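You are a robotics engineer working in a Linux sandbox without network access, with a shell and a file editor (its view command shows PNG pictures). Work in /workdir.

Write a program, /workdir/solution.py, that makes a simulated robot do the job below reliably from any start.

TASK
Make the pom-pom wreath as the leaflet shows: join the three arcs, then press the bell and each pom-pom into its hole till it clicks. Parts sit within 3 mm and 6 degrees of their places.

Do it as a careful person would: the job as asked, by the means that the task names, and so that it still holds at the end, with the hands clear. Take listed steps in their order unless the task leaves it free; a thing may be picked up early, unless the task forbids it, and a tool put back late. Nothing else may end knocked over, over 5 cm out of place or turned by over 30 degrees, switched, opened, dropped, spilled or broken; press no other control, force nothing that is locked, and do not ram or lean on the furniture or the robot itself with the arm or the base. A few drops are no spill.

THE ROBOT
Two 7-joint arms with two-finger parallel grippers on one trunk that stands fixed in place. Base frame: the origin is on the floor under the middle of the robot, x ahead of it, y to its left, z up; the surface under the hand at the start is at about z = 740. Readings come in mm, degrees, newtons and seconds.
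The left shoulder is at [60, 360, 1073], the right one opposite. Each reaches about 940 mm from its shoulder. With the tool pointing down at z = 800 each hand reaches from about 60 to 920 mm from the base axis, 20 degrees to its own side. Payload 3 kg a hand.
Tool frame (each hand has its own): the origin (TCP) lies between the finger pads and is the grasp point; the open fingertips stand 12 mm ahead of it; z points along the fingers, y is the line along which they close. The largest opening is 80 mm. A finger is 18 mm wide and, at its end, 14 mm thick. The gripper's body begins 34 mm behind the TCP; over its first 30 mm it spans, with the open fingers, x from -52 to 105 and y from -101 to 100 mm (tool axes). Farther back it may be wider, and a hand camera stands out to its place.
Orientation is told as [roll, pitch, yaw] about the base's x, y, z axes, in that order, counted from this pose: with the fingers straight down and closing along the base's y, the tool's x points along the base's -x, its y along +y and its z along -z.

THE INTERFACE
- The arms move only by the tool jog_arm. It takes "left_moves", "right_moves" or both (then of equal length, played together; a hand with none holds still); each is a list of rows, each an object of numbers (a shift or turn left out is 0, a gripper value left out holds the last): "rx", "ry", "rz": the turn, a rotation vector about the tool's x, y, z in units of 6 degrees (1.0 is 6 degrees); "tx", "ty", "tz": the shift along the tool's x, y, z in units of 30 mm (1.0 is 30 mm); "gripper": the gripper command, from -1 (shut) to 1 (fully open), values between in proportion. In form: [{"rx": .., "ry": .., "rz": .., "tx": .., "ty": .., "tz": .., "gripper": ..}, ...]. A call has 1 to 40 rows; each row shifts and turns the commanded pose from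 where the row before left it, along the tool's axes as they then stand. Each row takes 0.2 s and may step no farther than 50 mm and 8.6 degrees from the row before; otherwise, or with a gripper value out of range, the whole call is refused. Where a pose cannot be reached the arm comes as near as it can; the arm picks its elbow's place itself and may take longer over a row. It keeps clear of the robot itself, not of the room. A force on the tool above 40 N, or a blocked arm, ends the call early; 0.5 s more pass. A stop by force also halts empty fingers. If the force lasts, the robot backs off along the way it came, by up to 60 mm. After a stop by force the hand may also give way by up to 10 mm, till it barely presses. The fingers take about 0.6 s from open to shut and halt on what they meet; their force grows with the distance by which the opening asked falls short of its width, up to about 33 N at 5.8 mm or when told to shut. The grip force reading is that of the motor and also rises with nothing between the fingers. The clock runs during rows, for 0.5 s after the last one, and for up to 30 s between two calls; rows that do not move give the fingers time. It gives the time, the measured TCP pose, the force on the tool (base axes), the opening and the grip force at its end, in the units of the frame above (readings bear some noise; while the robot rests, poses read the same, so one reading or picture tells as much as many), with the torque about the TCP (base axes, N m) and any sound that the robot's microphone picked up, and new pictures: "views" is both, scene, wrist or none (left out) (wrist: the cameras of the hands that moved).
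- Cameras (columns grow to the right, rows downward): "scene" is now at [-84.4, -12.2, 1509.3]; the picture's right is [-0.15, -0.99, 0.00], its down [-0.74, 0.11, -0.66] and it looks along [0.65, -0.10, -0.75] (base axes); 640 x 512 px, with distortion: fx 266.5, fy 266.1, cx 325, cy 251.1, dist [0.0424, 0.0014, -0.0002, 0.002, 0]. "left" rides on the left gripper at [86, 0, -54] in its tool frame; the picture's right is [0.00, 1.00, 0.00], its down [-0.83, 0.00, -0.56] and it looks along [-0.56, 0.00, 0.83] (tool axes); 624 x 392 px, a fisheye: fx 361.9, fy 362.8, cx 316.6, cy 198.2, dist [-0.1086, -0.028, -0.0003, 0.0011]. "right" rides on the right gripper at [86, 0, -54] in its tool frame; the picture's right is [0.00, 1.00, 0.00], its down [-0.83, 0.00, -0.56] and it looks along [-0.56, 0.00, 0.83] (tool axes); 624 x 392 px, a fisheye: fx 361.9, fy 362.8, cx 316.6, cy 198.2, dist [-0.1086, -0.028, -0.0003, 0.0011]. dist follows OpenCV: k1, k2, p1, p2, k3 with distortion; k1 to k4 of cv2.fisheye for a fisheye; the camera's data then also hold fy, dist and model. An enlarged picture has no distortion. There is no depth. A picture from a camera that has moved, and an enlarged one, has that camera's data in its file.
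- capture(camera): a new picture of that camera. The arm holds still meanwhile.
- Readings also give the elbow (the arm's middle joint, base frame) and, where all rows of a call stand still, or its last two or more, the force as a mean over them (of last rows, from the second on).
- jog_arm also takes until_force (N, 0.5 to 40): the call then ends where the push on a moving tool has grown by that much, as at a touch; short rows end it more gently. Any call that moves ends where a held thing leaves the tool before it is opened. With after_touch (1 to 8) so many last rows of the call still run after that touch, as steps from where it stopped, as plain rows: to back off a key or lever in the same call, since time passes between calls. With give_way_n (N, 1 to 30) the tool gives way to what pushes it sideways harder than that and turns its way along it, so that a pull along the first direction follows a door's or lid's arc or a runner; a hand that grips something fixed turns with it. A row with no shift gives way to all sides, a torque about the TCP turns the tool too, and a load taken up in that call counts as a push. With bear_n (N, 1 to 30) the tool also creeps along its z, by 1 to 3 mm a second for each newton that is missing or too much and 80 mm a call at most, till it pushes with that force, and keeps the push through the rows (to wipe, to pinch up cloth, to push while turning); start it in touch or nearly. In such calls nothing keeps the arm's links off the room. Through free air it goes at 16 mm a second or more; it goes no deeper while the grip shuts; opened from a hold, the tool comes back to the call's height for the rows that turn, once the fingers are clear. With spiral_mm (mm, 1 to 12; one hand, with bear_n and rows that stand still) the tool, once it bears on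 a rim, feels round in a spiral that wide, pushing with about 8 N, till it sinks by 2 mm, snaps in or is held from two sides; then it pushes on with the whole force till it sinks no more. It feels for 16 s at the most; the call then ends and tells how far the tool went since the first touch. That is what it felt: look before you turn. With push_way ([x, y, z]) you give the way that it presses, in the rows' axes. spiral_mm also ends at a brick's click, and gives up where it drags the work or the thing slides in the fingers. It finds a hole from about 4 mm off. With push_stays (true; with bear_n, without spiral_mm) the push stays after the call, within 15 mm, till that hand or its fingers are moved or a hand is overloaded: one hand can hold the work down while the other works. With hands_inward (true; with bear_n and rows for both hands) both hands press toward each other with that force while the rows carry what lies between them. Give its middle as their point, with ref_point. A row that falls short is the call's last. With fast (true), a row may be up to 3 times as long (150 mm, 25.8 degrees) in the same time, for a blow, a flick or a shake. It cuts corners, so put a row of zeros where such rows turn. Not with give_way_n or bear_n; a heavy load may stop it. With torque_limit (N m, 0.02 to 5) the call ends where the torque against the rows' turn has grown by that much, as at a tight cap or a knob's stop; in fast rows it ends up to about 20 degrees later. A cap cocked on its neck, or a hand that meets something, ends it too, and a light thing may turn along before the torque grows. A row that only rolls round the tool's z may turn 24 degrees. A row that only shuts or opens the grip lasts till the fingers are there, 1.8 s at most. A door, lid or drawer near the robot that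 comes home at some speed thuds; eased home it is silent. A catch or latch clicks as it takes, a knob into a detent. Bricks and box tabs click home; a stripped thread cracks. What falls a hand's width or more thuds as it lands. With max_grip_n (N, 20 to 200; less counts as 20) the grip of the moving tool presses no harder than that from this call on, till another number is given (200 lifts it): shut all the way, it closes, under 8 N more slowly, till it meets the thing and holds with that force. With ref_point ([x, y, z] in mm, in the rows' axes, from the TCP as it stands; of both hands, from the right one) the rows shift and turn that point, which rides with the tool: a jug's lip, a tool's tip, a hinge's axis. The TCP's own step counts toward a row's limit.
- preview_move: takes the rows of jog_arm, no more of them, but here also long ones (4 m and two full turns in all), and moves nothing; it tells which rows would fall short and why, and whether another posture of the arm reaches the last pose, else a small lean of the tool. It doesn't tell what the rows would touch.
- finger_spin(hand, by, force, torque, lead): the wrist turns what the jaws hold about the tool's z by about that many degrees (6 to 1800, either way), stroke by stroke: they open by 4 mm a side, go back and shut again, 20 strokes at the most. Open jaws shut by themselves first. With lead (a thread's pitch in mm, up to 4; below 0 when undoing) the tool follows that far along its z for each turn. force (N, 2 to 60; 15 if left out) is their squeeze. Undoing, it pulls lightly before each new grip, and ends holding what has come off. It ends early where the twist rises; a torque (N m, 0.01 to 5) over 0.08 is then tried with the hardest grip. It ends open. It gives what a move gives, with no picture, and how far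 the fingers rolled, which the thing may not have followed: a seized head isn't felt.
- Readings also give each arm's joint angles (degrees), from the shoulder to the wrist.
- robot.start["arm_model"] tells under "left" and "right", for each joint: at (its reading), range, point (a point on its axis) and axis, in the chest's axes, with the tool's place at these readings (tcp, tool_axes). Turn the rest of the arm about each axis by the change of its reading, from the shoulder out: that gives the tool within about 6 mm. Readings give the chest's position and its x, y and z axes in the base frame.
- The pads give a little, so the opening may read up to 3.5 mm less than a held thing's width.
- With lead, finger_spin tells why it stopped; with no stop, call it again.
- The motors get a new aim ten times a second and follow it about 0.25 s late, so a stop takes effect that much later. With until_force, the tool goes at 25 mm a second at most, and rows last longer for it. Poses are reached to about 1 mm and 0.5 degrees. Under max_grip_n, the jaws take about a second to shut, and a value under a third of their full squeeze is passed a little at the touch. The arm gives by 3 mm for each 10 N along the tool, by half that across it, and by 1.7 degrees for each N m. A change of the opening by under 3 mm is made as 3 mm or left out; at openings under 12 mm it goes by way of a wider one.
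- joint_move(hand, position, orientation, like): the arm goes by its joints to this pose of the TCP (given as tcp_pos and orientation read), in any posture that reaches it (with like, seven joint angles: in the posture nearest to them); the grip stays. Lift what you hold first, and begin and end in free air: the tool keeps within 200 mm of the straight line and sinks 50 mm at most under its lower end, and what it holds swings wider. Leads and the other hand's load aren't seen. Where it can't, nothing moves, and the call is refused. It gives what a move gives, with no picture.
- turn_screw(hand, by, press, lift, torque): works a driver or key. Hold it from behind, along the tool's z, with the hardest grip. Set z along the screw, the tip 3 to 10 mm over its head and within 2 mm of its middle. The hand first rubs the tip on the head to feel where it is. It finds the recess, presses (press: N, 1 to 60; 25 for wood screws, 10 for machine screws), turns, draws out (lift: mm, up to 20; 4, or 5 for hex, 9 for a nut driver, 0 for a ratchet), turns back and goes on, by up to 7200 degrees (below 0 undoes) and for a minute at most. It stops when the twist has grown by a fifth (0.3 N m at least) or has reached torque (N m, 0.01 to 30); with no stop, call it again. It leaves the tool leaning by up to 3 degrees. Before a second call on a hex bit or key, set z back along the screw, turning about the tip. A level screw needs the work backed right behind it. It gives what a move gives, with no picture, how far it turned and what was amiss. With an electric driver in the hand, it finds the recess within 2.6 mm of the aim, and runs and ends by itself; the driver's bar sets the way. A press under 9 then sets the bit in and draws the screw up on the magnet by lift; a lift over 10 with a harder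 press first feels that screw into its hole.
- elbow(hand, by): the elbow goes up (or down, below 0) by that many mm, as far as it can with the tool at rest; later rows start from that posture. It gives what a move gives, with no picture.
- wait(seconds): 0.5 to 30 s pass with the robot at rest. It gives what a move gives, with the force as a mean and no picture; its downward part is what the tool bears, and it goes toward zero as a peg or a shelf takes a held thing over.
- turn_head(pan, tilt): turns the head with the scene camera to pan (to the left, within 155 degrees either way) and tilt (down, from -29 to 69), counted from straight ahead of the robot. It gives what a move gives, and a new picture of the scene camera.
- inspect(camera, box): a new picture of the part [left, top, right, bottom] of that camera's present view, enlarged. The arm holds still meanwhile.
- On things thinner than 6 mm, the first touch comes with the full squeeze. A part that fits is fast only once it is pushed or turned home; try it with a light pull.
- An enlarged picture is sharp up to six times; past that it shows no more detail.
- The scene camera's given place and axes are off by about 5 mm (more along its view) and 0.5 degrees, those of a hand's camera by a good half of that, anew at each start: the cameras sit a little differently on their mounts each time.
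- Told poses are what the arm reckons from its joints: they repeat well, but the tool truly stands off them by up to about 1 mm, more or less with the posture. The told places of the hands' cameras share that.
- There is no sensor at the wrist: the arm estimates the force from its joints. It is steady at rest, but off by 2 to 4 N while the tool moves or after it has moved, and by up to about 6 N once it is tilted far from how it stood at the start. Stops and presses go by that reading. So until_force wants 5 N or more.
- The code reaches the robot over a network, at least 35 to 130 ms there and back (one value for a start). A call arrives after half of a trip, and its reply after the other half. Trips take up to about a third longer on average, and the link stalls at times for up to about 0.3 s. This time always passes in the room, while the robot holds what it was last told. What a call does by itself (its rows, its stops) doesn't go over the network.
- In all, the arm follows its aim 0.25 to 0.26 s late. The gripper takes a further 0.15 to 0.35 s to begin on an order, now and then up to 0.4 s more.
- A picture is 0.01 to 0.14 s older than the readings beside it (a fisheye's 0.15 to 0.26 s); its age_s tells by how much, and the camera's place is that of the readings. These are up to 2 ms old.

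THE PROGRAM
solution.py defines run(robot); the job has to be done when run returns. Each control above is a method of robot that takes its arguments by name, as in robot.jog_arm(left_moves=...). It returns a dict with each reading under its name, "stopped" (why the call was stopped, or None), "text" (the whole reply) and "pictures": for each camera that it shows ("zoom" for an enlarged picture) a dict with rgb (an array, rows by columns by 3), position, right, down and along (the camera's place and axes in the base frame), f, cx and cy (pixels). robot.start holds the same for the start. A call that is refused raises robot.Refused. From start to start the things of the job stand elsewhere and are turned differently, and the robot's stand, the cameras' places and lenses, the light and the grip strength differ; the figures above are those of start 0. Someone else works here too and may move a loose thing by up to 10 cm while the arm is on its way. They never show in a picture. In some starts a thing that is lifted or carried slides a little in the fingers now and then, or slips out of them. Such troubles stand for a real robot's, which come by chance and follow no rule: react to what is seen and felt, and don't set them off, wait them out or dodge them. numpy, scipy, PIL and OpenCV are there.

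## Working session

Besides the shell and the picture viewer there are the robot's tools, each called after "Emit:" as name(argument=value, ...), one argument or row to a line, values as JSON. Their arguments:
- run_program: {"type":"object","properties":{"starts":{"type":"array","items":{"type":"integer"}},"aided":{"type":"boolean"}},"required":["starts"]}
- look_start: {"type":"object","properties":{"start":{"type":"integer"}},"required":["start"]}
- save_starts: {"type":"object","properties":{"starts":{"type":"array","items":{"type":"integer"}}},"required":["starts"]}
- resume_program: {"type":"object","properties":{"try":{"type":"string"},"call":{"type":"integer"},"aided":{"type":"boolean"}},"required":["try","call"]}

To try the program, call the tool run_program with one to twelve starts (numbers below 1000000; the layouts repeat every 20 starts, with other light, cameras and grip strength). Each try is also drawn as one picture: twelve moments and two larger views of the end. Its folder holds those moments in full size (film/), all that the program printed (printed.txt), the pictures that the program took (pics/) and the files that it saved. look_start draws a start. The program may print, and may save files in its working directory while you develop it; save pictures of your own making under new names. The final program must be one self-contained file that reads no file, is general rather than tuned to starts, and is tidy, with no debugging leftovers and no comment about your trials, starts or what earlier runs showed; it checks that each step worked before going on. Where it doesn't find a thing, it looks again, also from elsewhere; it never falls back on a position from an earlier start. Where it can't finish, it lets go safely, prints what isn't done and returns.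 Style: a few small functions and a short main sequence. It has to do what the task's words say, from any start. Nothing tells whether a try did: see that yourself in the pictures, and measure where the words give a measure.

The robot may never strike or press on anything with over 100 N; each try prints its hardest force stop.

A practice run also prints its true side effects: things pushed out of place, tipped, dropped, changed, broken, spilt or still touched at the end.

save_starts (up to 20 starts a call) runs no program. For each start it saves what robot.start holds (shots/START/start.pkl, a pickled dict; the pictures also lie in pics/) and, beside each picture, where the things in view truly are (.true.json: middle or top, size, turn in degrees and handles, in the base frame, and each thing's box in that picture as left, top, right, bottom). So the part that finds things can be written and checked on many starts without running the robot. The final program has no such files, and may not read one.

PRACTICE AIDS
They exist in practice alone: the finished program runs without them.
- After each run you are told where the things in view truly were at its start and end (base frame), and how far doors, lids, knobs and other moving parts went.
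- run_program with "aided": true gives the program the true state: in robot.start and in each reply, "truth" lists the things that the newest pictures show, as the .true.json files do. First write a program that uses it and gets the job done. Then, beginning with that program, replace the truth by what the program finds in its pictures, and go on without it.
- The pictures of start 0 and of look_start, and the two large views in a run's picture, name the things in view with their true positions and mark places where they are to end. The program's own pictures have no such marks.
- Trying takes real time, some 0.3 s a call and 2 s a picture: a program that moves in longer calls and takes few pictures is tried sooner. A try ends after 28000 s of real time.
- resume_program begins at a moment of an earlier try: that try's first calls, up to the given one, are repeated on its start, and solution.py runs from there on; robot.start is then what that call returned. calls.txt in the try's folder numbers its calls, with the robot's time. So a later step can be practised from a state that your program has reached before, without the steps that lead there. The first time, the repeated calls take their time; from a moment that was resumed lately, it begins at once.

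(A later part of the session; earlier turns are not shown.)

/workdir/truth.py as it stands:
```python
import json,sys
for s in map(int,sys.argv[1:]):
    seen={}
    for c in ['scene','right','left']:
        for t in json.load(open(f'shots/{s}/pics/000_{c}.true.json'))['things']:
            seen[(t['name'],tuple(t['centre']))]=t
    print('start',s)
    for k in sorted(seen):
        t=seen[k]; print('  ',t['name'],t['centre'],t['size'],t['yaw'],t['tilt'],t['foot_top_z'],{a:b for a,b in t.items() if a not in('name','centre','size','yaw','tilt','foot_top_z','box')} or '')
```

View /workdir/v/a.png

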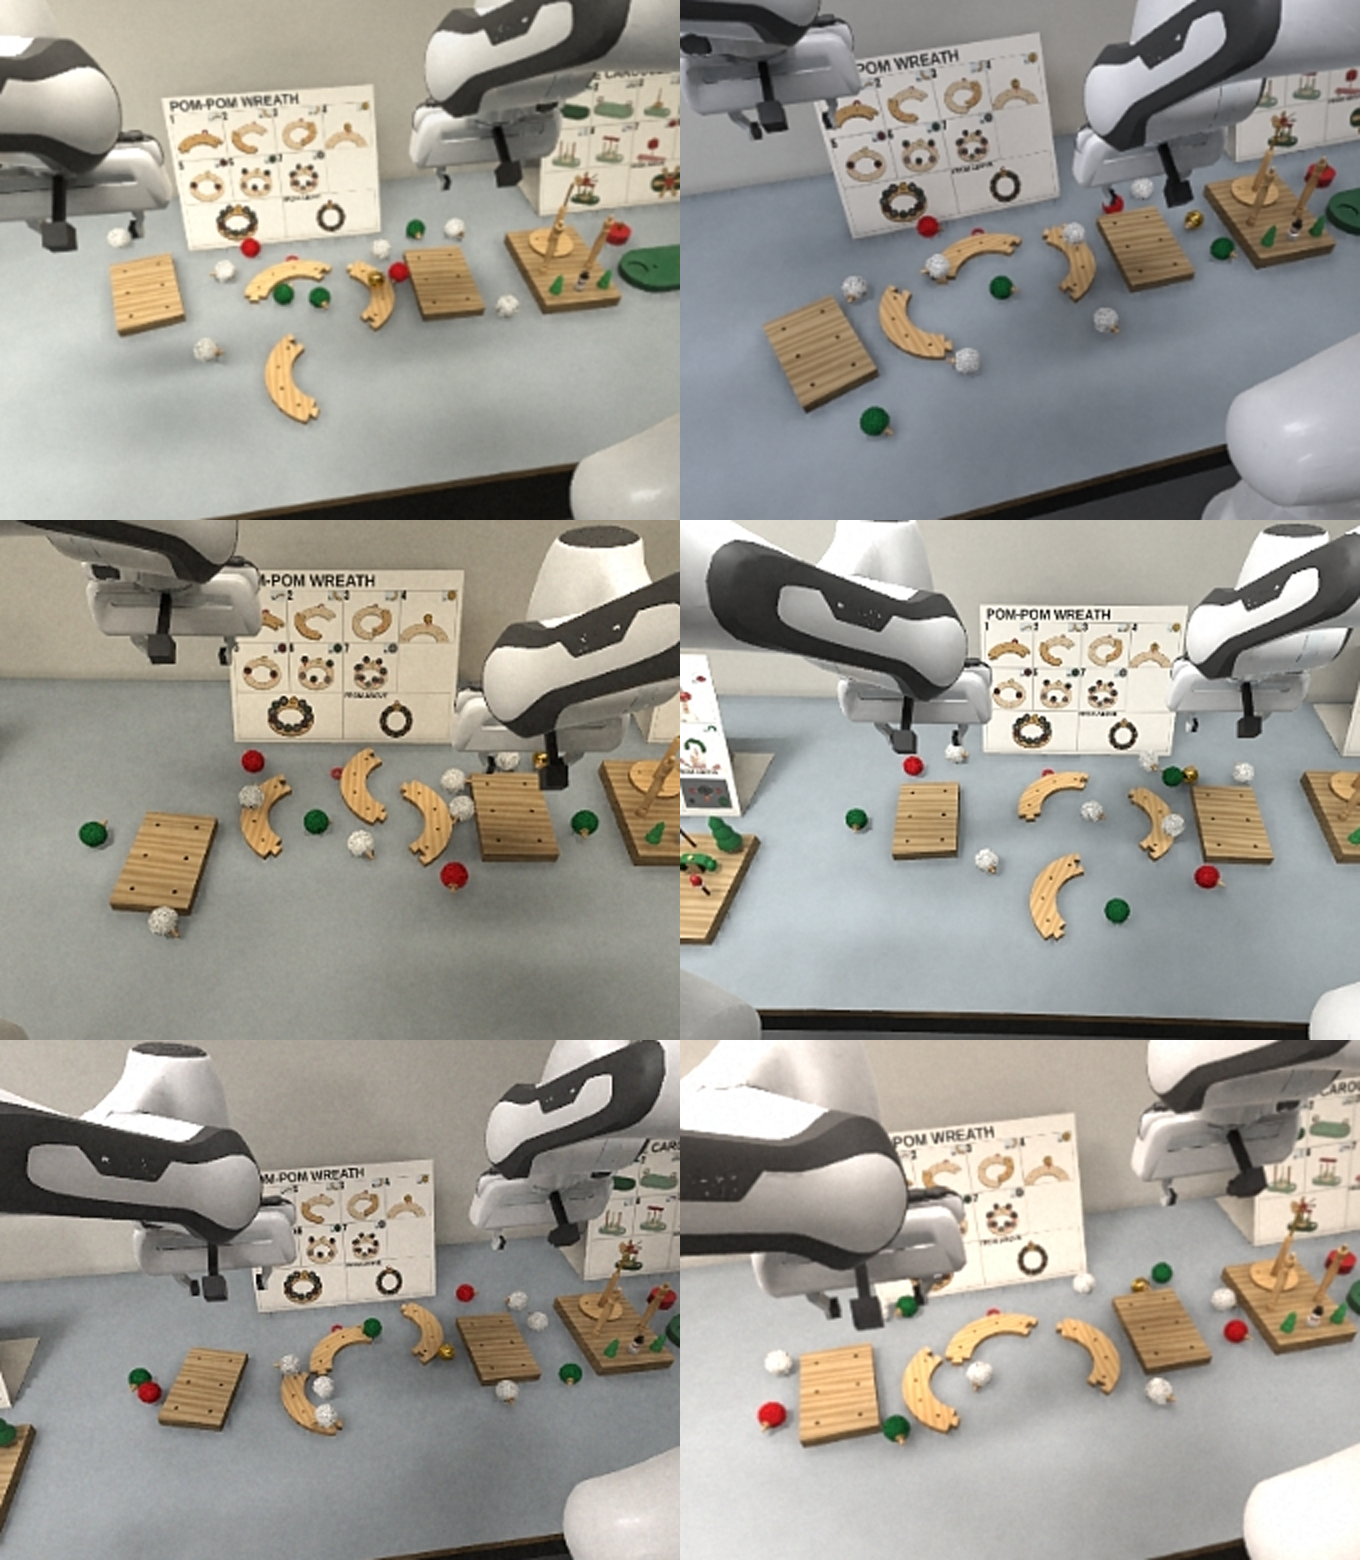

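```bash
cd /workdir; python3 truth.py 10 11 12 13 14 15 16 17 18 19 | sed -e 's/\[40.0, 40.0, 52.0\]//; s/\.0//g; s/big //; s/ pom-pom \[/ [/'
cat > solution.py <<'E'
import numpy as np
def run(robot):
    up=[{"tz":-1.0}]*2
    r=robot.jog_arm(left_moves=[{"ty":1.0}]*7,right_moves=[{"ty":-1.0}]*7)
    r=robot.turn_head(pan=0,tilt=35)
    print(r['text'])
    for box in ([250,180,400,300],[270,200,330,250],[320,200,380,250],[270,240,330,290],[320,240,380,290]):
        r=robot.inspect(camera='scene',box=box)
        print(r['text'], {k:(v if k!='rgb' else v.shape) for k,v in r['pictures']['zoom'].items()})
E
```

```text
start 10
   green [632, 113, 772]  113 90 [752, 792] 
   green [683, -141, 757]  61 63 [725, 789] 
   green [848, -300, 760]  105 90 [740, 780] 
   red [824, -242, 760]  -171 90 [740, 780] 
   red [853, 165, 760]  90 90 [740, 780] 
   white [493, 165, 760]  42 90 [740, 780] 
   white [542, -235, 760]  95 90 [740, 780] 
   white [647, 355, 760]  -152 90 [740, 780] 
   white [693, -209, 772]  156 90 [752, 792] 
   white [747, -405, 760]  -177 90 [740, 780] 
   white [821, 51, 760]  160 90 [740, 780] 
   hanger arc [786, -3, 746] [190, 100, 12] -82 0 [740, 752] 
   pom-pom block [695, 260, 751] [120, 185, 22] -90 0 [740, 762] 
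   wreath arc [608, 87, 746] [190, 81, 12] -7 0 [740, 752] 
   wreath arc [684, -177, 746] [190, 81, 12] -178 0 [740, 752] 
   wreath bell [649, -402, 758] [35, 35, 47] -166 90 [740, 775] 
start 11
   green [563, 113, 757]  -161 63 [727, 787] 
   green [722, 7, 757]  -144 63 [720, 794] 
   green [816, -247, 765]  -13 145 [731, 800] 
   red [604, -492, 760]  -155 90 [740, 780] 
   red [765, 136, 760]  38 90 [740, 780] 
   white [564, -382, 760]  -17 90 [740, 780] 
   white [615, 101, 759]  -102 85 [729, 789] 
   white [620, -283, 759]  -135 90 [735, 784] 
   white [680, -471, 760]  -120 90 [740, 780] 
   white [751, 342, 760]  87 90 [735, 785] 
   white [851, 216, 760]  -9 90 [740, 780] 
   hanger arc [681, -71, 746] [190, 100, 12] 177 0 [740, 752] 
   pom-pom block [729, 215, 751] [120, 185, 22] -90 0 [740, 762] 
   wreath arc [691, -227, 746] [190, 81, 12] 179 0 [740, 752] 
   wreath arc [701, 71, 746] [190, 81, 12] 2 0 [740, 752] 
   wreath bell [818, -381, 758] [35, 35, 47] -135 90 [740, 775] 
start 12
   green [676, -386, 760]  -56 90 [740, 780] 
   green [807, 178, 760]  75 90 [740, 780] 
   green [834, 396, 760]  -74 90 [740, 780] 
   red [692, -191, 759]  -88 90 [731, 788] 
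   red [825, 291, 760]  53 90 [740, 780] 
   white [542, -220, 760]  -86 90 [740, 780] 
   white [586, 160, 772]  32 90 [752, 792] 
   white [669, 126, 772]  -104 90 [752, 792] 
   white [678, 5, 760]  126 90 [740, 780] 
   white [785, -176, 760]  140 90 [740, 780] 
   white [830, -357, 760]  -30 90 [738, 782] 
   hanger arc [776, 40, 746] [190, 100, 12] -75 0 [740, 752] 
   pom-pom block [695, 310, 751] [120, 185, 22] -90 0 [740, 762] 
   wreath arc [604, 122, 746] [190, 81, 12] -7 0 [740, 752] 
   wreath arc [684, -126, 746] [190, 81, 12] -178 0 [740, 752] 
   wreath bell [844, -241, 758] [35, 35, 47] 78 90 [740, 775] 
start 13
   green [551, 118, 760]  90 90 [740, 780] 
   green [654, -258, 772]  148 90 [752, 792] 
   green [688, 41, 760]  41 90 [740, 780] 
   red [575, 48, 763]  -48 117 [730, 796] 
   red [817, -336, 760]  1 90 [740, 780] 
   white [536, -435, 760]  121 90 [740, 780] 
   white [654, 327, 760]  -162 90 [740, 780] 
   white [742, -104, 760]  -161 90 [740, 780] 
   white [796, -263, 757]  -102 64 [720, 794] 
   white [810, -400, 760]  37 90 [740, 780] 
   white [843, 296, 760]  51 90 [740, 780] 
   hanger arc [783, -5, 746] [190, 100, 12] 92 0 [740, 752] 
   pom-pom block [695, 210, 751] [120, 185, 22] -90 0 [740, 762] 
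   wreath arc [538, -1, 746] [190, 81, 12] 101 0 [740, 752] 
   wreath arc [663, -228, 746] [190, 81, 12] -167 0 [740, 752] 
   wreath bell [731, -478, 758] [35, 35, 47] 33 90 [740, 775] 
start 14
   green [535, -193, 760]  -104 90 [740, 780] 
   green [776, 24, 772]  -39 90 [752, 792] 
   green [776, 369, 760]  69 90 [740, 780] 
   red [511, 325, 760]  -141 90 [740, 780] 
   red [861, -252, 757]  -74 63 [723, 791] 
   white [595, -424, 760]  -47 90 [740, 780] 
   white [621, 108, 772]  -148 90 [752, 792] 
   white [639, -2, 760]  -87 90 [740, 780] 
   white [672, 44, 757]  42 64 [721, 793] 
   white [685, -230, 762]  -86 116 [729, 796] 
   white [835, -362, 760]  -142 90 [740, 780] 
   hanger arc [776, -10, 746] [190, 100, 12] -75 0 [740, 752] 
   pom-pom block [590, 253, 751] [120, 185, 22] -86 0 [740, 762] 
   wreath arc [674, 125, 746] [190, 81, 12] 0 0 [740, 752] 
   wreath arc [684, -176, 746] [190, 81, 12] -178 0 [740, 752] 
   wreath bell [596, -228, 755] [35, 35, 47] -159 63 [722, 787] 
start 15
   green [432, -310, 760]  115 90 [740, 780] 
   green [730, 22, 760]  -133 90 [740, 780] 
   green [772, -34, 763]  -57 116 [726, 800] 
   red [580, -27, 757]  -166 64 [721, 793] 
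   red [644, -311, 772]  171 90 [747, 797] 
   white [347, -16, 757]  -8 63 [726, 788] 
   white [437, -107, 760]  92 90 [740, 780] 
   white [456, -499, 760]  93 90 [740, 780] 
   white [558, 48, 772]  155 90 [752, 792] 
   white [714, -533, 760]  -7 90 [740, 780] 
   white [736, -363, 760]  -71 90 [740, 780] 
   hanger arc [688, -100, 746] [190, 100, 12] -78 0 [740, 752] 
   pom-pom block [595, -420, 751] [120, 185, 22] -90 0 [740, 762] 
   wreath arc [514, 10, 746] [190, 81, 12] 22 0 [740, 752] 
   wreath arc [593, -289, 746] [190, 81, 12] -173 0 [740, 752] 
   wreath bell [652, -545, 758] [35, 35, 47] -149 90 [740, 775] 
start 16
   green [512, -414, 760]  25 90 [740, 780] 
   green [529, -61, 760]  76 90 [740, 780] 
   green [594, 20, 760]  77 90 [740, 780] 
   red [585, -499, 760]  39 90 [740, 780] 
   red [669, 303, 763]  25 116 [730, 795] 
   white [506, -234, 760]  -55 90 [740, 780] 
   white [591, -285, 760]  -98 90 [735, 786] 
   white [625, -95, 757]  14 63 [727, 787] 
   white [658, 33, 757]  143 55 [724, 789] 
   white [697, -463, 760]  5 90 [740, 780] 
   white [712, 332, 760]  179 90 [734, 786] 
   hanger arc [734, -61, 746] [190, 100, 12] -77 0 [740, 752] 
   pom-pom block [714, 187, 751] [120, 185, 22] -91 0 [740, 762] 
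   wreath arc [628, 68, 746] [190, 81, 12] 0 0 [740, 752] 
   wreath arc [634, -226, 746] [190, 81, 12] -178 0 [740, 752] 
   wreath bell [740, -298, 754] [35, 35, 47] 85 64 [725, 784] 
start 17
   green [605, 10, 760]  -21 90 [740, 780] 
   green [727, 115, 760]  -47 90 [740, 780] 
   green [793, -211, 760]  -52 90 [740, 780] 
   red [658, 32, 757]  -117 64 [720, 793] 
   red [769, -266, 760]  66 90 [736, 784] 
   white [483, -366, 760]  114 90 [740, 780] 
   white [511, -256, 760]  -154 90 [740, 780] 
   white [593, -437, 760]  141 90 [740, 780] 
   white [618, 356, 760]  -68 90 [740, 780] 
   white [656, 139, 760]  53 90 [740, 780] 
   white [714, 385, 760]  -88 90 [740, 780] 
   hanger arc [737, -3, 746] [190, 100, 12] -76 0 [740, 752] 
   pom-pom block [569, 289, 751] [120, 185, 22] -124 0 [740, 762] 
   wreath arc [461, -63, 746] [190, 81, 12] -79 0 [740, 752] 
   wreath arc [634, -176, 746] [190, 81, 12] -178 0 [740, 752] 
   wreath bell [777, -366, 760] [35, 35, 47] 30 117 [728, 793] 
start 18
   green [445, -343, 760]  50 90 [740, 780] 
   green [597, 118, 757]  178 64 [723, 790] 
   green [653, 194, 760]  -6 90 [738, 782] 
   red [555, 89, 760]  -101 90 [737, 783] 
   red [639, -174, 760]  159 90 [740, 780] 
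   white [461, 228, 760]  33 90 [740, 780] 
   white [537, 169, 772]  93 90 [752, 792] 
   white [540, -153, 772]  -144 90 [752, 792] 
   white [633, -358, 760]  104 90 [740, 780] 
   white [689, 355, 760]  -73 90 [740, 780] 
   white [731, -298, 760]  91 90 [740, 780] 
   hanger arc [688, 38, 746] [190, 100, 12] -78 0 [740, 752] 
   pom-pom block [559, 363, 751] [120, 185, 22] -116 0 [740, 762] 
   wreath arc [566, 166, 746] [190, 81, 12] 2 0 [740, 752] 
   wreath arc [584, -126, 746] [190, 81, 12] -178 0 [740, 752] 
   wreath bell [472, -226, 758] [35, 35, 47] 80 90 [740, 775] 
start 19
   green [493, -98, 760]  -33 90 [740, 780] 
   green [511, -440, 760]  50 90 [740, 780] 
   green [835, 200, 759]  -41 90 [735, 784] 
   red [519, 129, 760]  179 90 [740, 780] 
   red [795, -495, 760]  60 90 [740, 780] 
   white [493, -374, 760]  106 90 [740, 780] 
   white [665, -341, 760]  -65 90 [732, 788] 
   white [703, 127, 761]  -134 101 [732, 790] 
   white [716, 51, 760]  140 90 [740, 780] 
   white [788, -424, 760]  -156 90 [740, 780] 
   white [794, -16, 757]  -79 63 [725, 789] 
   hanger arc [710, -102, 746] [190, 100, 12] -76 0 [740, 752] 
   turned post [633, -627, 825] [16, 16, 139] -90 0 [756, 895] 
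   wreath arc [535, 13, 746] [190, 81, 12] -72 0 [740, 752] 
   wreath arc [634, -276, 746] [190, 81, 12] -178 0 [740, 752] 
   wreath bell [617, -520, 758] [35, 35, 47] 20 90 [740, 775] 
```

Emit:
run_program(
  starts=[0],
)

```text
start 0: the program ran to its end; ended at 4 s after 7 calls; force stops 0; side effects: none; picture: runs/003_start0/film.png
truly, at the start (base frame, mm): hanger arc middle [728.0, -17.0, 746.0], turned -73.0 degrees; wreath arc middle [468.0, -3.0, 746.0], turned 3.0 degrees; wreath arc middle [648.0, -185.0, 746.0], turned -179.0 degrees; big white pom-pom middle [539.0, 131.0, 760.0], turned -111.0 degrees; wreath bell middle [669.0, -192.0, 770.0], turned 21.0 degrees; big white pom-pom middle [743.0, 109.0, 760.0], turned 103.0 degrees; big green pom-pom middle [809.0, -313.0, 760.0], turned -179.0 degrees; big white pom-pom middle [767.0, -227.0, 760.0], turned -42.0 degrees; big red pom-pom middle [815.0, 50.0, 757.0], turned -101.0 degrees; big white pom-pom middle [887.0, 324.0, 757.0], turned 143.0 degrees; big green pom-pom middle [665.0, -14.0, 760.0], turned -37.0 degrees; big white pom-pom middle [566.0, -433.0, 760.0], turned -121.0 degrees; big red pom-pom middle [682.0, -241.0, 757.0], turned 106.0 degrees; big white pom-pom middle [798.0, -401.0, 760.0], turned -160.0 degrees; big green pom-pom middle [634.0, -80.0, 760.0], turned -160.0 degrees; pom-pom block middle [656.0, -329.0, 751.0], turned -91.0 degrees
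truly, at the end (base frame, mm): hanger arc middle [728.0, -17.0, 746.0], turned -73.0 degrees; wreath arc middle [468.0, -3.0, 746.0], turned 3.0 degrees; wreath arc middle [648.0, -185.0, 746.0], turned -179.0 degrees; big white pom-pom middle [539.0, 131.0, 760.0], turned -111.0 degrees; wreath bell middle [669.0, -192.0, 770.0], turned 21.0 degrees; big white pom-pom middle [743.0, 109.0, 760.0], turned 103.0 degrees; big green pom-pom middle [809.0, -313.0, 760.0], turned -179.0 degrees; big white pom-pom middle [767.0, -227.0, 760.0], turned -42.0 degrees; big red pom-pom middle [815.0, 50.0, 757.0], turned -101.0 degrees; big white pom-pom middle [887.0, 324.0, 757.0], turned 143.0 degrees; big green pom-pom middle [665.0, -14.0, 760.0], turned -37.0 degrees; big white pom-pom middle [566.0, -433.0, 760.0], turned -121.0 degrees; big red pom-pom middle [682.0, -241.0, 757.0], turned 106.0 degrees; big white pom-pom middle [798.0, -401.0, 760.0], turned -160.0 degrees; big green pom-pom middle [634.0, -80.0, 760.0], turned -160.0 degrees; turned post middle [633.0, -527.0, 825.0], turned -90.0 degrees
time_s: 3.3
left_tcp_pos: [480.2, 416.3, 1083.3]
left_orientation: [0.0, 0.0, 0.0]
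left_ft_force: [0.1, -0.2, -0.9]
left_ft_torque: [0.13, -0.06, 0.1]
left_grip_width: 80.0
left_finger_force: 0.0
left_joint angles: [1.2, -22.2, -8.2, 139.9, -3.5, 62.3, -4.8]
left_elbow: [15.9, 373.1, 1395.9]
right_tcp_pos: [558.4, -518.4, 1057.8]
right_orientation: [0.0, -0.2, 0.5]
right_ft_force: [2.9, -1.6, -0.5]
right_ft_torque: [0.13, 0.31, 0.1]
right_grip_width: 80.0
right_finger_force: 0.1
right_joint angles: [-7.8, -3.5, -9.7, 124.7, -0.6, 58.6, -17.7]
right_elbow: [119.0, -381.9, 1393.0]
chest position: [0.0, 0.2, 1073.1]
chest axes: [[1.0, 0.0, 0.0], [0.0, 1.0, 0.0], [0.0, 0.0, 1.0]]
head pan, tilt: [0.1, 35.0]
4.27 times; it has an f, cx and cy of its own {'position': array([-7.3100e+01,  1.0000e-01,  1.5298e+03]), 'right': array([ 0.0011, -1.    ,  0.    ]), 'down': array([-5.737e-01, -7.000e-04, -8.191e-01]), 'along': array([ 0.8191,  0.0009, -0.5737]), 'f': 1138.3, 'cx': 320.5, 'cy': 303.2, 'age_s': 0.055, 'rgb': (512, 640, 3)}
10.24 times; it has an f, cx and cy of its own {'position': array([-7.3100e+01,  1.0000e-01,  1.5298e+03]), 'right': array([ 0.0012, -1.    ,  0.    ]), 'down': array([-5.737e-01, -7.000e-04, -8.191e-01]), 'along': array([ 0.8191,  0.0009, -0.5737]), 'f': 2730.2, 'cx': 575.9, 'cy': 523.3, 'age_s': 0.028, 'rgb': (512, 640, 3)}
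10.24 times; it has an f, cx and cy of its own {'position': array([-7.3100e+01,  1.0000e-01,  1.5298e+03]), 'right': array([ 0.0012, -1.    ,  0.    ]), 'down': array([-5.737e-01, -7.000e-04, -8.191e-01]), 'along': array([ 0.8191,  0.001 , -0.5737]), 'f': 2730.2, 'cx': 64.7, 'cy': 523.3, 'age_s': 0.024, 'rgb': (512, 640, 3)}
10.23 times; it has an f, cx and cy of its own {'position': array([-7.3100e+01,  1.0000e-01,  1.5298e+03]), 'right': array([ 0.0012, -1.    ,  0.    ]), 'down': array([-5.737e-01, -7.000e-04, -8.191e-01]), 'along': array([ 0.8191,  0.001 , -0.5737]), 'f': 2725.8, 'cx': 575.5, 'cy': 113.5, 'age_s': 0.054, 'rgb': (512, 640, 3)}
10.23 times; it has an f, cx and cy of its own {'position': array([-7.3100e+01,  1.0000e-01,  1.5298e+03]), 'right': array([ 0.0012, -1.    ,  0.    ]), 'down': array([-5.737e-01, -7.000e-04, -8.191e-01]), 'along': array([ 0.8191,  0.001 , -0.5737]), 'f': 2725.8, 'cx': 65.1, 'cy': 113.5, 'age_s': 0.027, 'rgb': (512, 640, 3)}
```

```bash
cd /workdir; ls -R runs/003_start0; cat runs/003_start0/calls.txt
```

```text
runs/003_start0:
calls.txt
film
film.png
pics
printed.txt
solution.py

runs/003_start0/film:
00_0s.png
01_0s.png
02_0s.png
03_3s.png
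04_3s.png
05_3s.png
06_3s.png
07_3s.png
08_3s.png
09_4s.png
10_4s.png
11_4s.png

runs/003_start0/pics:
000_left.json
000_left.png
000_right.json
000_right.png
000_scene.json
000_scene.png
002_scene.json
002_scene.png
003_zoom.json
003_zoom.png
004_zoom.json
004_zoom.png
005_zoom.json
005_zoom.png
006_zoom.json
006_zoom.png
007_zoom.json
007_zoom.png
1 2.0 s jog_arm
2 3.3 s turn_head
3 3.4 s inspect
4 3.5 s inspect
5 3.7 s inspect
6 3.8 s inspect
7 3.9 s inspect
```

View /workdir/runs/003_start0/film.png

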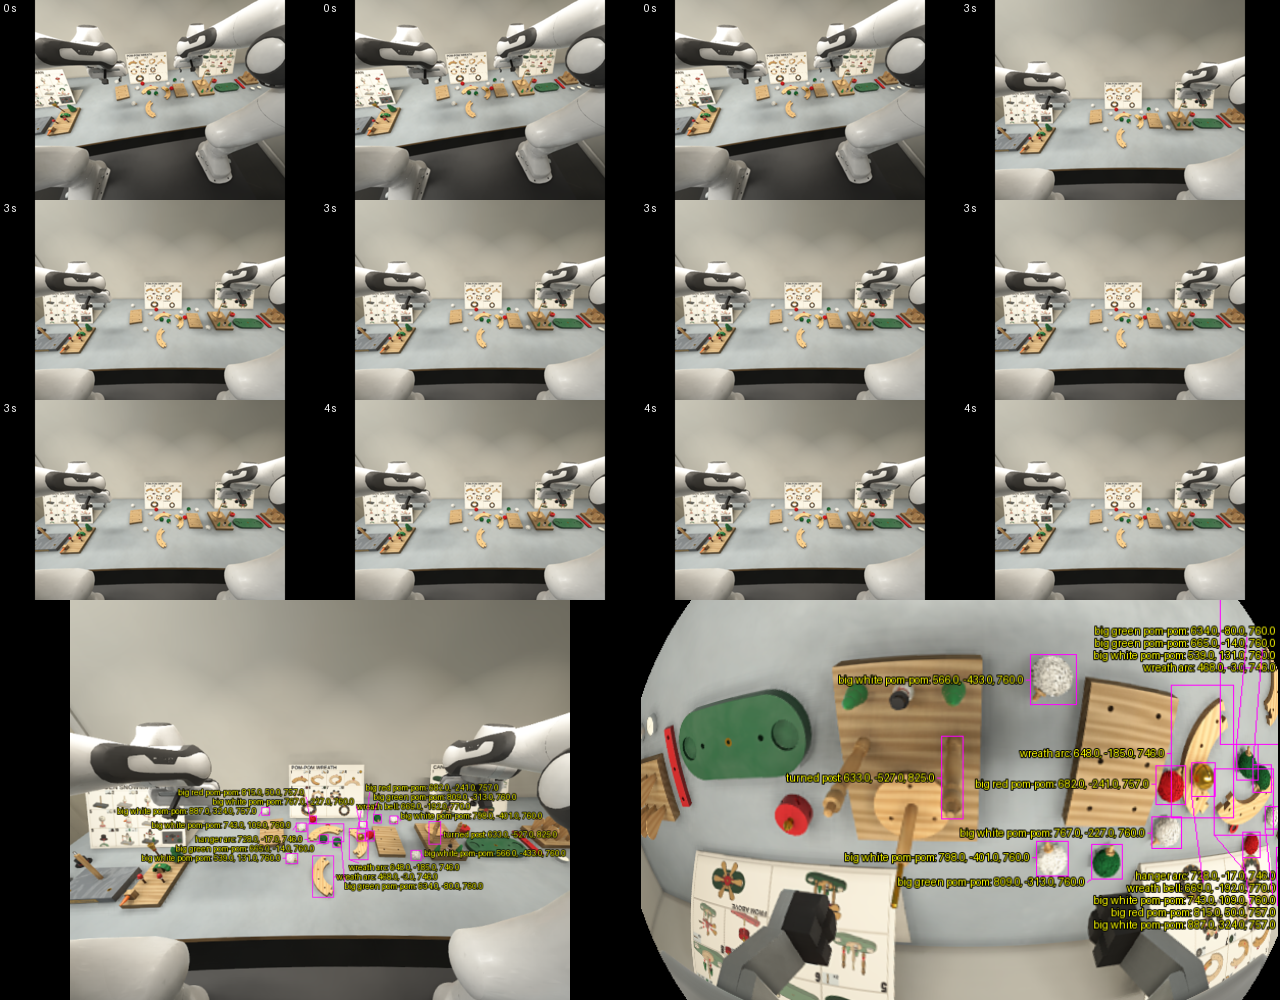

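View /workdir/runs/003_start0/pics/003_zoom.png

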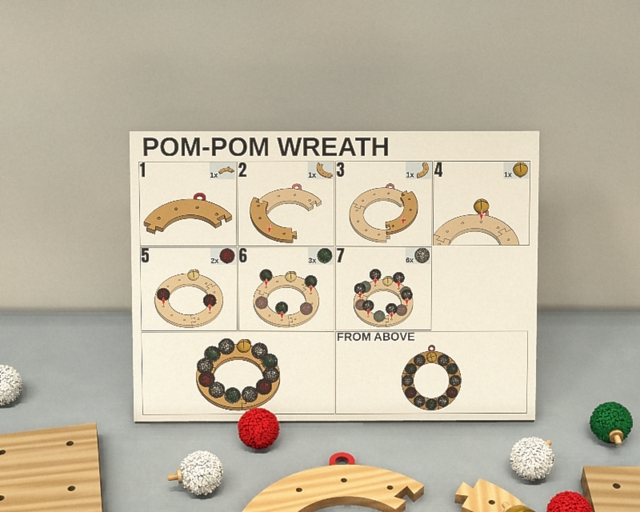

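View /workdir/runs/003_start0/pics/006_zoom.png

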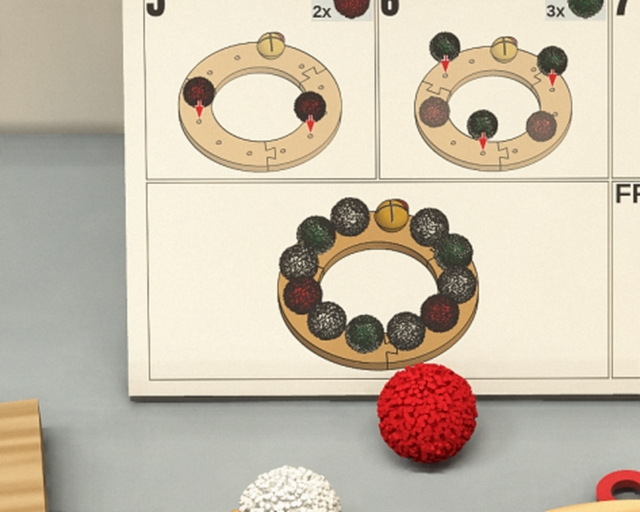

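```bash
cd /workdir; python3 -c "
import cv2,numpy as np
a=[cv2.imread(f'runs/003_start0/pics/00{i}_zoom.png') for i in (4,5,6,7)]
cv2.imwrite('v/a.png',np.vstack([np.hstack([a[0][250:],a[1][250:]]),np.hstack([a[2][:420],a[3][:420]])]))"
```

```text
(no output)
```

View /workdir/v/a.png

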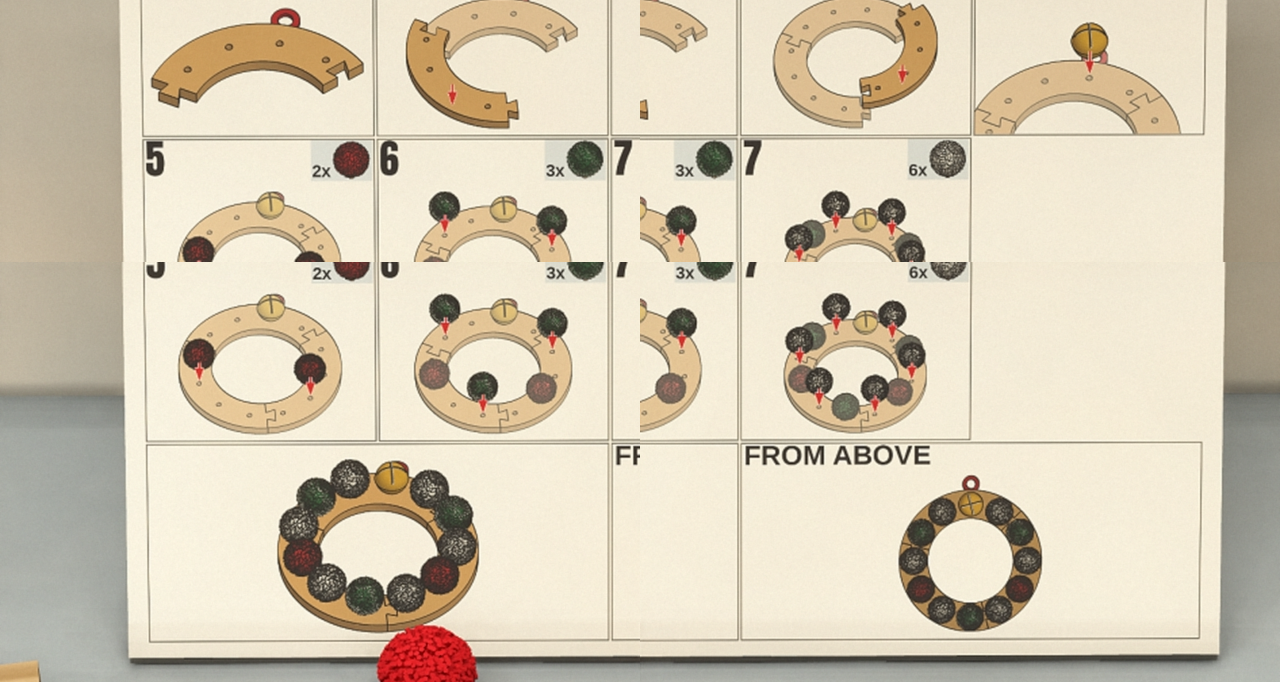

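```bash
cd /workdir
cat > lib0.py <<'E'
import numpy as np, pickle, time
from scipy.spatial.transform import Rotation as Rot
R0=np.diag([-1.,1,-1])
def rot(axis,deg):
    a={'x':[1,0,0],'y':[0,1,0],'z':[0,0,1]}[axis] if isinstance(axis,str) else axis
    a=np.array(a,float); return Rot.from_rotvec(a/np.linalg.norm(a)*np.radians(deg)).as_matrix()
def down(yaw=0): return rot('z',yaw)@R0
class Bot:
    def __init__(s,robot):
        s.r=robot; s.last=robot.start; s.log=[]
    def pose(s,h):
        return np.array(s.last[h+'_tcp_pos'],float),Rot.from_euler('xyz',s.last[h+'_orientation'],degrees=True).as_matrix()@R0
    def rows(s,h,p,R=None,step=45,turn=8,grip=None,n=None):
        p0,Ra=s.pose(h); R=Ra if R is None else R
        p=np.array(p,float); rv=Rot.from_matrix(Ra.T@R).as_rotvec()
        n=n or int(max(1,np.ceil(np.linalg.norm(p-p0)/step),np.ceil(np.degrees(np.linalg.norm(rv))/turn)))
        out=[]
        for i in range(n):
            Ri=Ra@Rot.from_rotvec(rv*i/n).as_matrix()
            t=Ri.T@(p-p0)/n/30; r=np.degrees(rv)/n/6
            row=dict(zip(('tx','ty','tz','rx','ry','rz'),map(float,[*t,*r])))
            if grip is not None: row['gripper']=grip/40-1
            out.append(row)
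        return out
    def do(s,name,**kw):
        t=time.time(); r=getattr(s.r,name)(**kw)
        if 'left_tcp_pos' in r: s.last=r
        return r
    def go(s,h,p,R=None,step=45,turn=8,grip=None,show=True,**kw):
        r=s.do('jog_arm',**{h+'_moves':s.rows(h,p,R,step,turn,grip)},**kw)
        if show: s.show(h,r,f'go {np.round(p,1)}')
        return r
    def show(s,h,r,tag=''):
        extra=[l for l in r['text'].split('\n') if not l.startswith(('left_','right_','chest','head','time_s'))]
        print(tag,'t',r['time_s'],h,r[h+'_tcp_pos'],r[h+'_orientation'],'F',r[h+'_ft_force'],'w',r[h+'_grip_width'],r[h+'_finger_force'],r['stopped'] or '',extra or '')
    def grip(s,h,w,**kw):
        r=s.do('jog_arm',**{h+'_moves':[{'gripper':w/40-1}]},**kw); s.show(h,r,f'grip {w}'); return r
    def cap(s,c): return s.r.capture(camera=c)['pictures'][c]
    def zoom(s,c,box): return s.r.inspect(camera=c,box=[int(b) for b in box])['pictures']['zoom']
E
cat > exp.py <<'E'
def run(robot):
    b=Bot(robot)
    print(robot.start.get('truth'))
    b.go('right',[500,-420,1050],down(0))
    # left looks straight down on the free arc
    b.go('left',[540,0,900],down(0)@rot('y',34))
    b.cap('left'); b.zoom('left',[160,100,470,295])
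    b.go('left',[520,0,830],down(0)); b.cap('left')
    b.go('left',[540,131,830],down(0)); b.cap('left'); b.zoom('left',[250,40,390,140])
    # hands face each other
    b.go('left',[550,250,1000],rot('x',-90)@down(0))
    b.go('right',[550,-50,1000],down(0))
    b.cap('left'); b.zoom('left',[160,100,470,295])
    b.go('right',[550,-50,1000],down(90))
    b.cap('left'); b.zoom('left',[160,100,470,295])
    b.go('right',[550,-50,1000],down(-90))
    b.cap('left'); b.zoom('left',[160,100,470,295])
    b.cap('scene'); b.zoom('scene',[180,100,380,260])
E
cat lib0.py exp.py > solution.py
```

```text
(no output)
```

Emit:
run_program(
  starts=[0],
)

```text
start 0: the program ran to its end; ended at 23 s after 21 calls; force stops 0; side effects: none; picture: runs/004_start0/film.png
truly, at the start (base frame, mm): hanger arc middle [728.0, -17.0, 746.0], turned -73.0 degrees; wreath arc middle [468.0, -3.0, 746.0], turned 3.0 degrees; wreath arc middle [648.0, -185.0, 746.0], turned -179.0 degrees; big white pom-pom middle [539.0, 131.0, 760.0], turned -111.0 degrees; wreath bell middle [669.0, -192.0, 770.0], turned 21.0 degrees; big white pom-pom middle [743.0, 109.0, 760.0], turned 103.0 degrees; big green pom-pom middle [809.0, -313.0, 760.0], turned -179.0 degrees; big white pom-pom middle [767.0, -227.0, 760.0], turned -42.0 degrees; big red pom-pom middle [815.0, 50.0, 757.0], turned -101.0 degrees; big white pom-pom middle [887.0, 324.0, 757.0], turned 143.0 degrees; big green pom-pom middle [665.0, -14.0, 760.0], turned -37.0 degrees; big white pom-pom middle [566.0, -433.0, 760.0], turned -121.0 degrees; big red pom-pom middle [682.0, -241.0, 757.0], turned 106.0 degrees; big white pom-pom middle [798.0, -401.0, 760.0], turned -160.0 degrees; big green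 pom-pom middle [634.0, -80.0, 760.0], turned -160.0 degrees; pom-pom block middle [656.0, -329.0, 751.0], turned -91.0 degrees
truly, at the end (base frame, mm): hanger arc middle [728.0, -17.0, 746.0], turned -73.0 degrees; wreath arc middle [468.0, -3.0, 746.0], turned 3.0 degrees; wreath arc middle [648.0, -185.0, 746.0], turned -179.0 degrees; big white pom-pom middle [539.0, 131.0, 760.0], turned -111.0 degrees; wreath bell middle [669.0, -192.0, 770.0], turned 21.0 degrees; big white pom-pom middle [743.0, 109.0, 760.0], turned 103.0 degrees; big green pom-pom middle [809.0, -313.0, 760.0], turned -179.0 degrees; big white pom-pom middle [767.0, -227.0, 760.0], turned -42.0 degrees; big red pom-pom middle [815.0, 50.0, 757.0], turned -101.0 degrees; big white pom-pom middle [887.0, 324.0, 757.0], turned 143.0 degrees; big green pom-pom middle [665.0, -14.0, 760.0], turned -37.0 degrees; big white pom-pom middle [566.0, -433.0, 760.0], turned -121.0 degrees; big red pom-pom middle [682.0, -241.0, 757.0], turned 106.0 degrees; big white pom-pom middle [798.0, -401.0, 760.0], turned -160.0 degrees; big green pom-pom middle [634.0, -80.0, 760.0], turned -160.0 degrees; pom-pom block middle [715.0, 256.0, 751.0], turned -79.0 degrees
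None
go [ 500 -420 1050] t 1.2 right [499.8, -420.0, 1049.5] [0.2, -0.3, 0.1] F [0.3, 1.1, -0.4] w 80.0 0.1  ["right joints allow a turn about the tool's z of: [130.0, -210.0]"]
go [540   0 900] t 3.2 left [540.3, -0.7, 900.7] [-0.1, 34.1, -0.2] F [-0.9, 0.0, -1.8] w 80.0 0.0  ["left joints allow a turn about the tool's z of: [270.0, -100.0]"]
go [520   0 830] t 5.3 left [519.7, -0.2, 829.7] [-0.1, -0.2, 0.1] F [-0.1, -0.2, -2.5] w 80.0 0.0  ["left joints allow a turn about the tool's z of: [280.0, -120.0]"]
go [540 131 830] t 6.9 left [540.2, 132.2, 830.1] [0.2, 0.2, 0.1] F [-0.3, -0.8, -1.6] w 80.0 0.1  ["left joints allow a turn about the tool's z of: [270.0, -130.0]"]
go [ 550  250 1000] t 10.2 left [550.0, 249.2, 999.8] [-89.9, -0.5, -0.1] F [2.0, -1.3, -1.5] w 80.0 0.1  ["left joints allow a turn about the tool's z of: [150.0, -170.0]"]
go [ 550  -50 1000] t 12.8 right [550.0, -49.0, 1000.4] [0.0, -0.1, 0.1] F [1.4, -1.0, 1.3] w 80.0 0.0  ["right joints allow a turn about the tool's z of: [80.0, -250.0]"]
go [ 550  -50 1000] t 16.1 right [550.3, -50.9, 1000.3] [0.3, 0.0, 90.0] F [3.1, -0.4, -1.0] w 80.0 0.0  ["right joints allow a turn about the tool's z of: [170.0, -160.0]"]
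go [ 550  -50 1000] t 22.1 right [550.4, -51.2, 1000.6] [-0.4, 0.2, -90.2] F [0.8, -1.4, 0.7] w 80.0 0.1  ["right joints allow a turn about the tool's z of: [0.0, -330.0]"]
```

```bash
cd /workdir; ls runs/004*/pics/*.png
```

```text
runs/004_start0/pics/000_left.png
runs/004_start0/pics/000_right.png
runs/004_start0/pics/000_scene.png
runs/004_start0/pics/003_left.png
runs/004_start0/pics/004_zoom.png
runs/004_start0/pics/007_left.png
runs/004_start0/pics/009_left.png
runs/004_start0/pics/010_zoom.png
runs/004_start0/pics/014_left.png
runs/004_start0/pics/015_zoom.png
runs/004_start0/pics/017_left.png
runs/004_start0/pics/018_zoom.png
runs/004_start0/pics/021_left.png
runs/004_start0/pics/022_zoom.png
runs/004_start0/pics/023_scene.png
runs/004_start0/pics/024_zoom.png
```

```bash
cd /workdir; cat > mont.py <<'E'
import cv2,numpy as np,sys,glob
# mont.py RUN ncols scale ids...
run=sorted(glob.glob(f'runs/{sys.argv[1]}*'))[0]; nc=int(sys.argv[2]); sc=float(sys.argv[3])
ims=[]
for i in sys.argv[4:]:
    f=sorted(glob.glob(f'{run}/pics/{int(i):03d}_*.png'))[0] if i.isdigit() else f'{run}/{i}'
    im=cv2.imread(f); im=cv2.resize(im,None,fx=sc,fy=sc,interpolation=cv2.INTER_AREA)
    cv2.putText(im,f.split('/')[-1][:-4],(3,14),0,0.45,(255,0,255),1); ims.append(im)
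h=max(i.shape[0] for i in ims); w=max(i.shape[1] for i in ims)
ims=[cv2.copyMakeBorder(i,0,h-i.shape[0],0,w-i.shape[1],0) for i in ims]
while len(ims)%nc: ims.append(ims[0]*0)
cv2.imwrite('v/a.png',np.vstack([np.hstack(ims[i:i+nc]) for i in range(0,len(ims),nc)]))
E
python3 mont.py 004 2 1 3 4 7 9 10 14; cp v/a.png v/b.png; python3 mont.py 004 2 1 15 17 18 21 22 24
```

```text
(no output)
```

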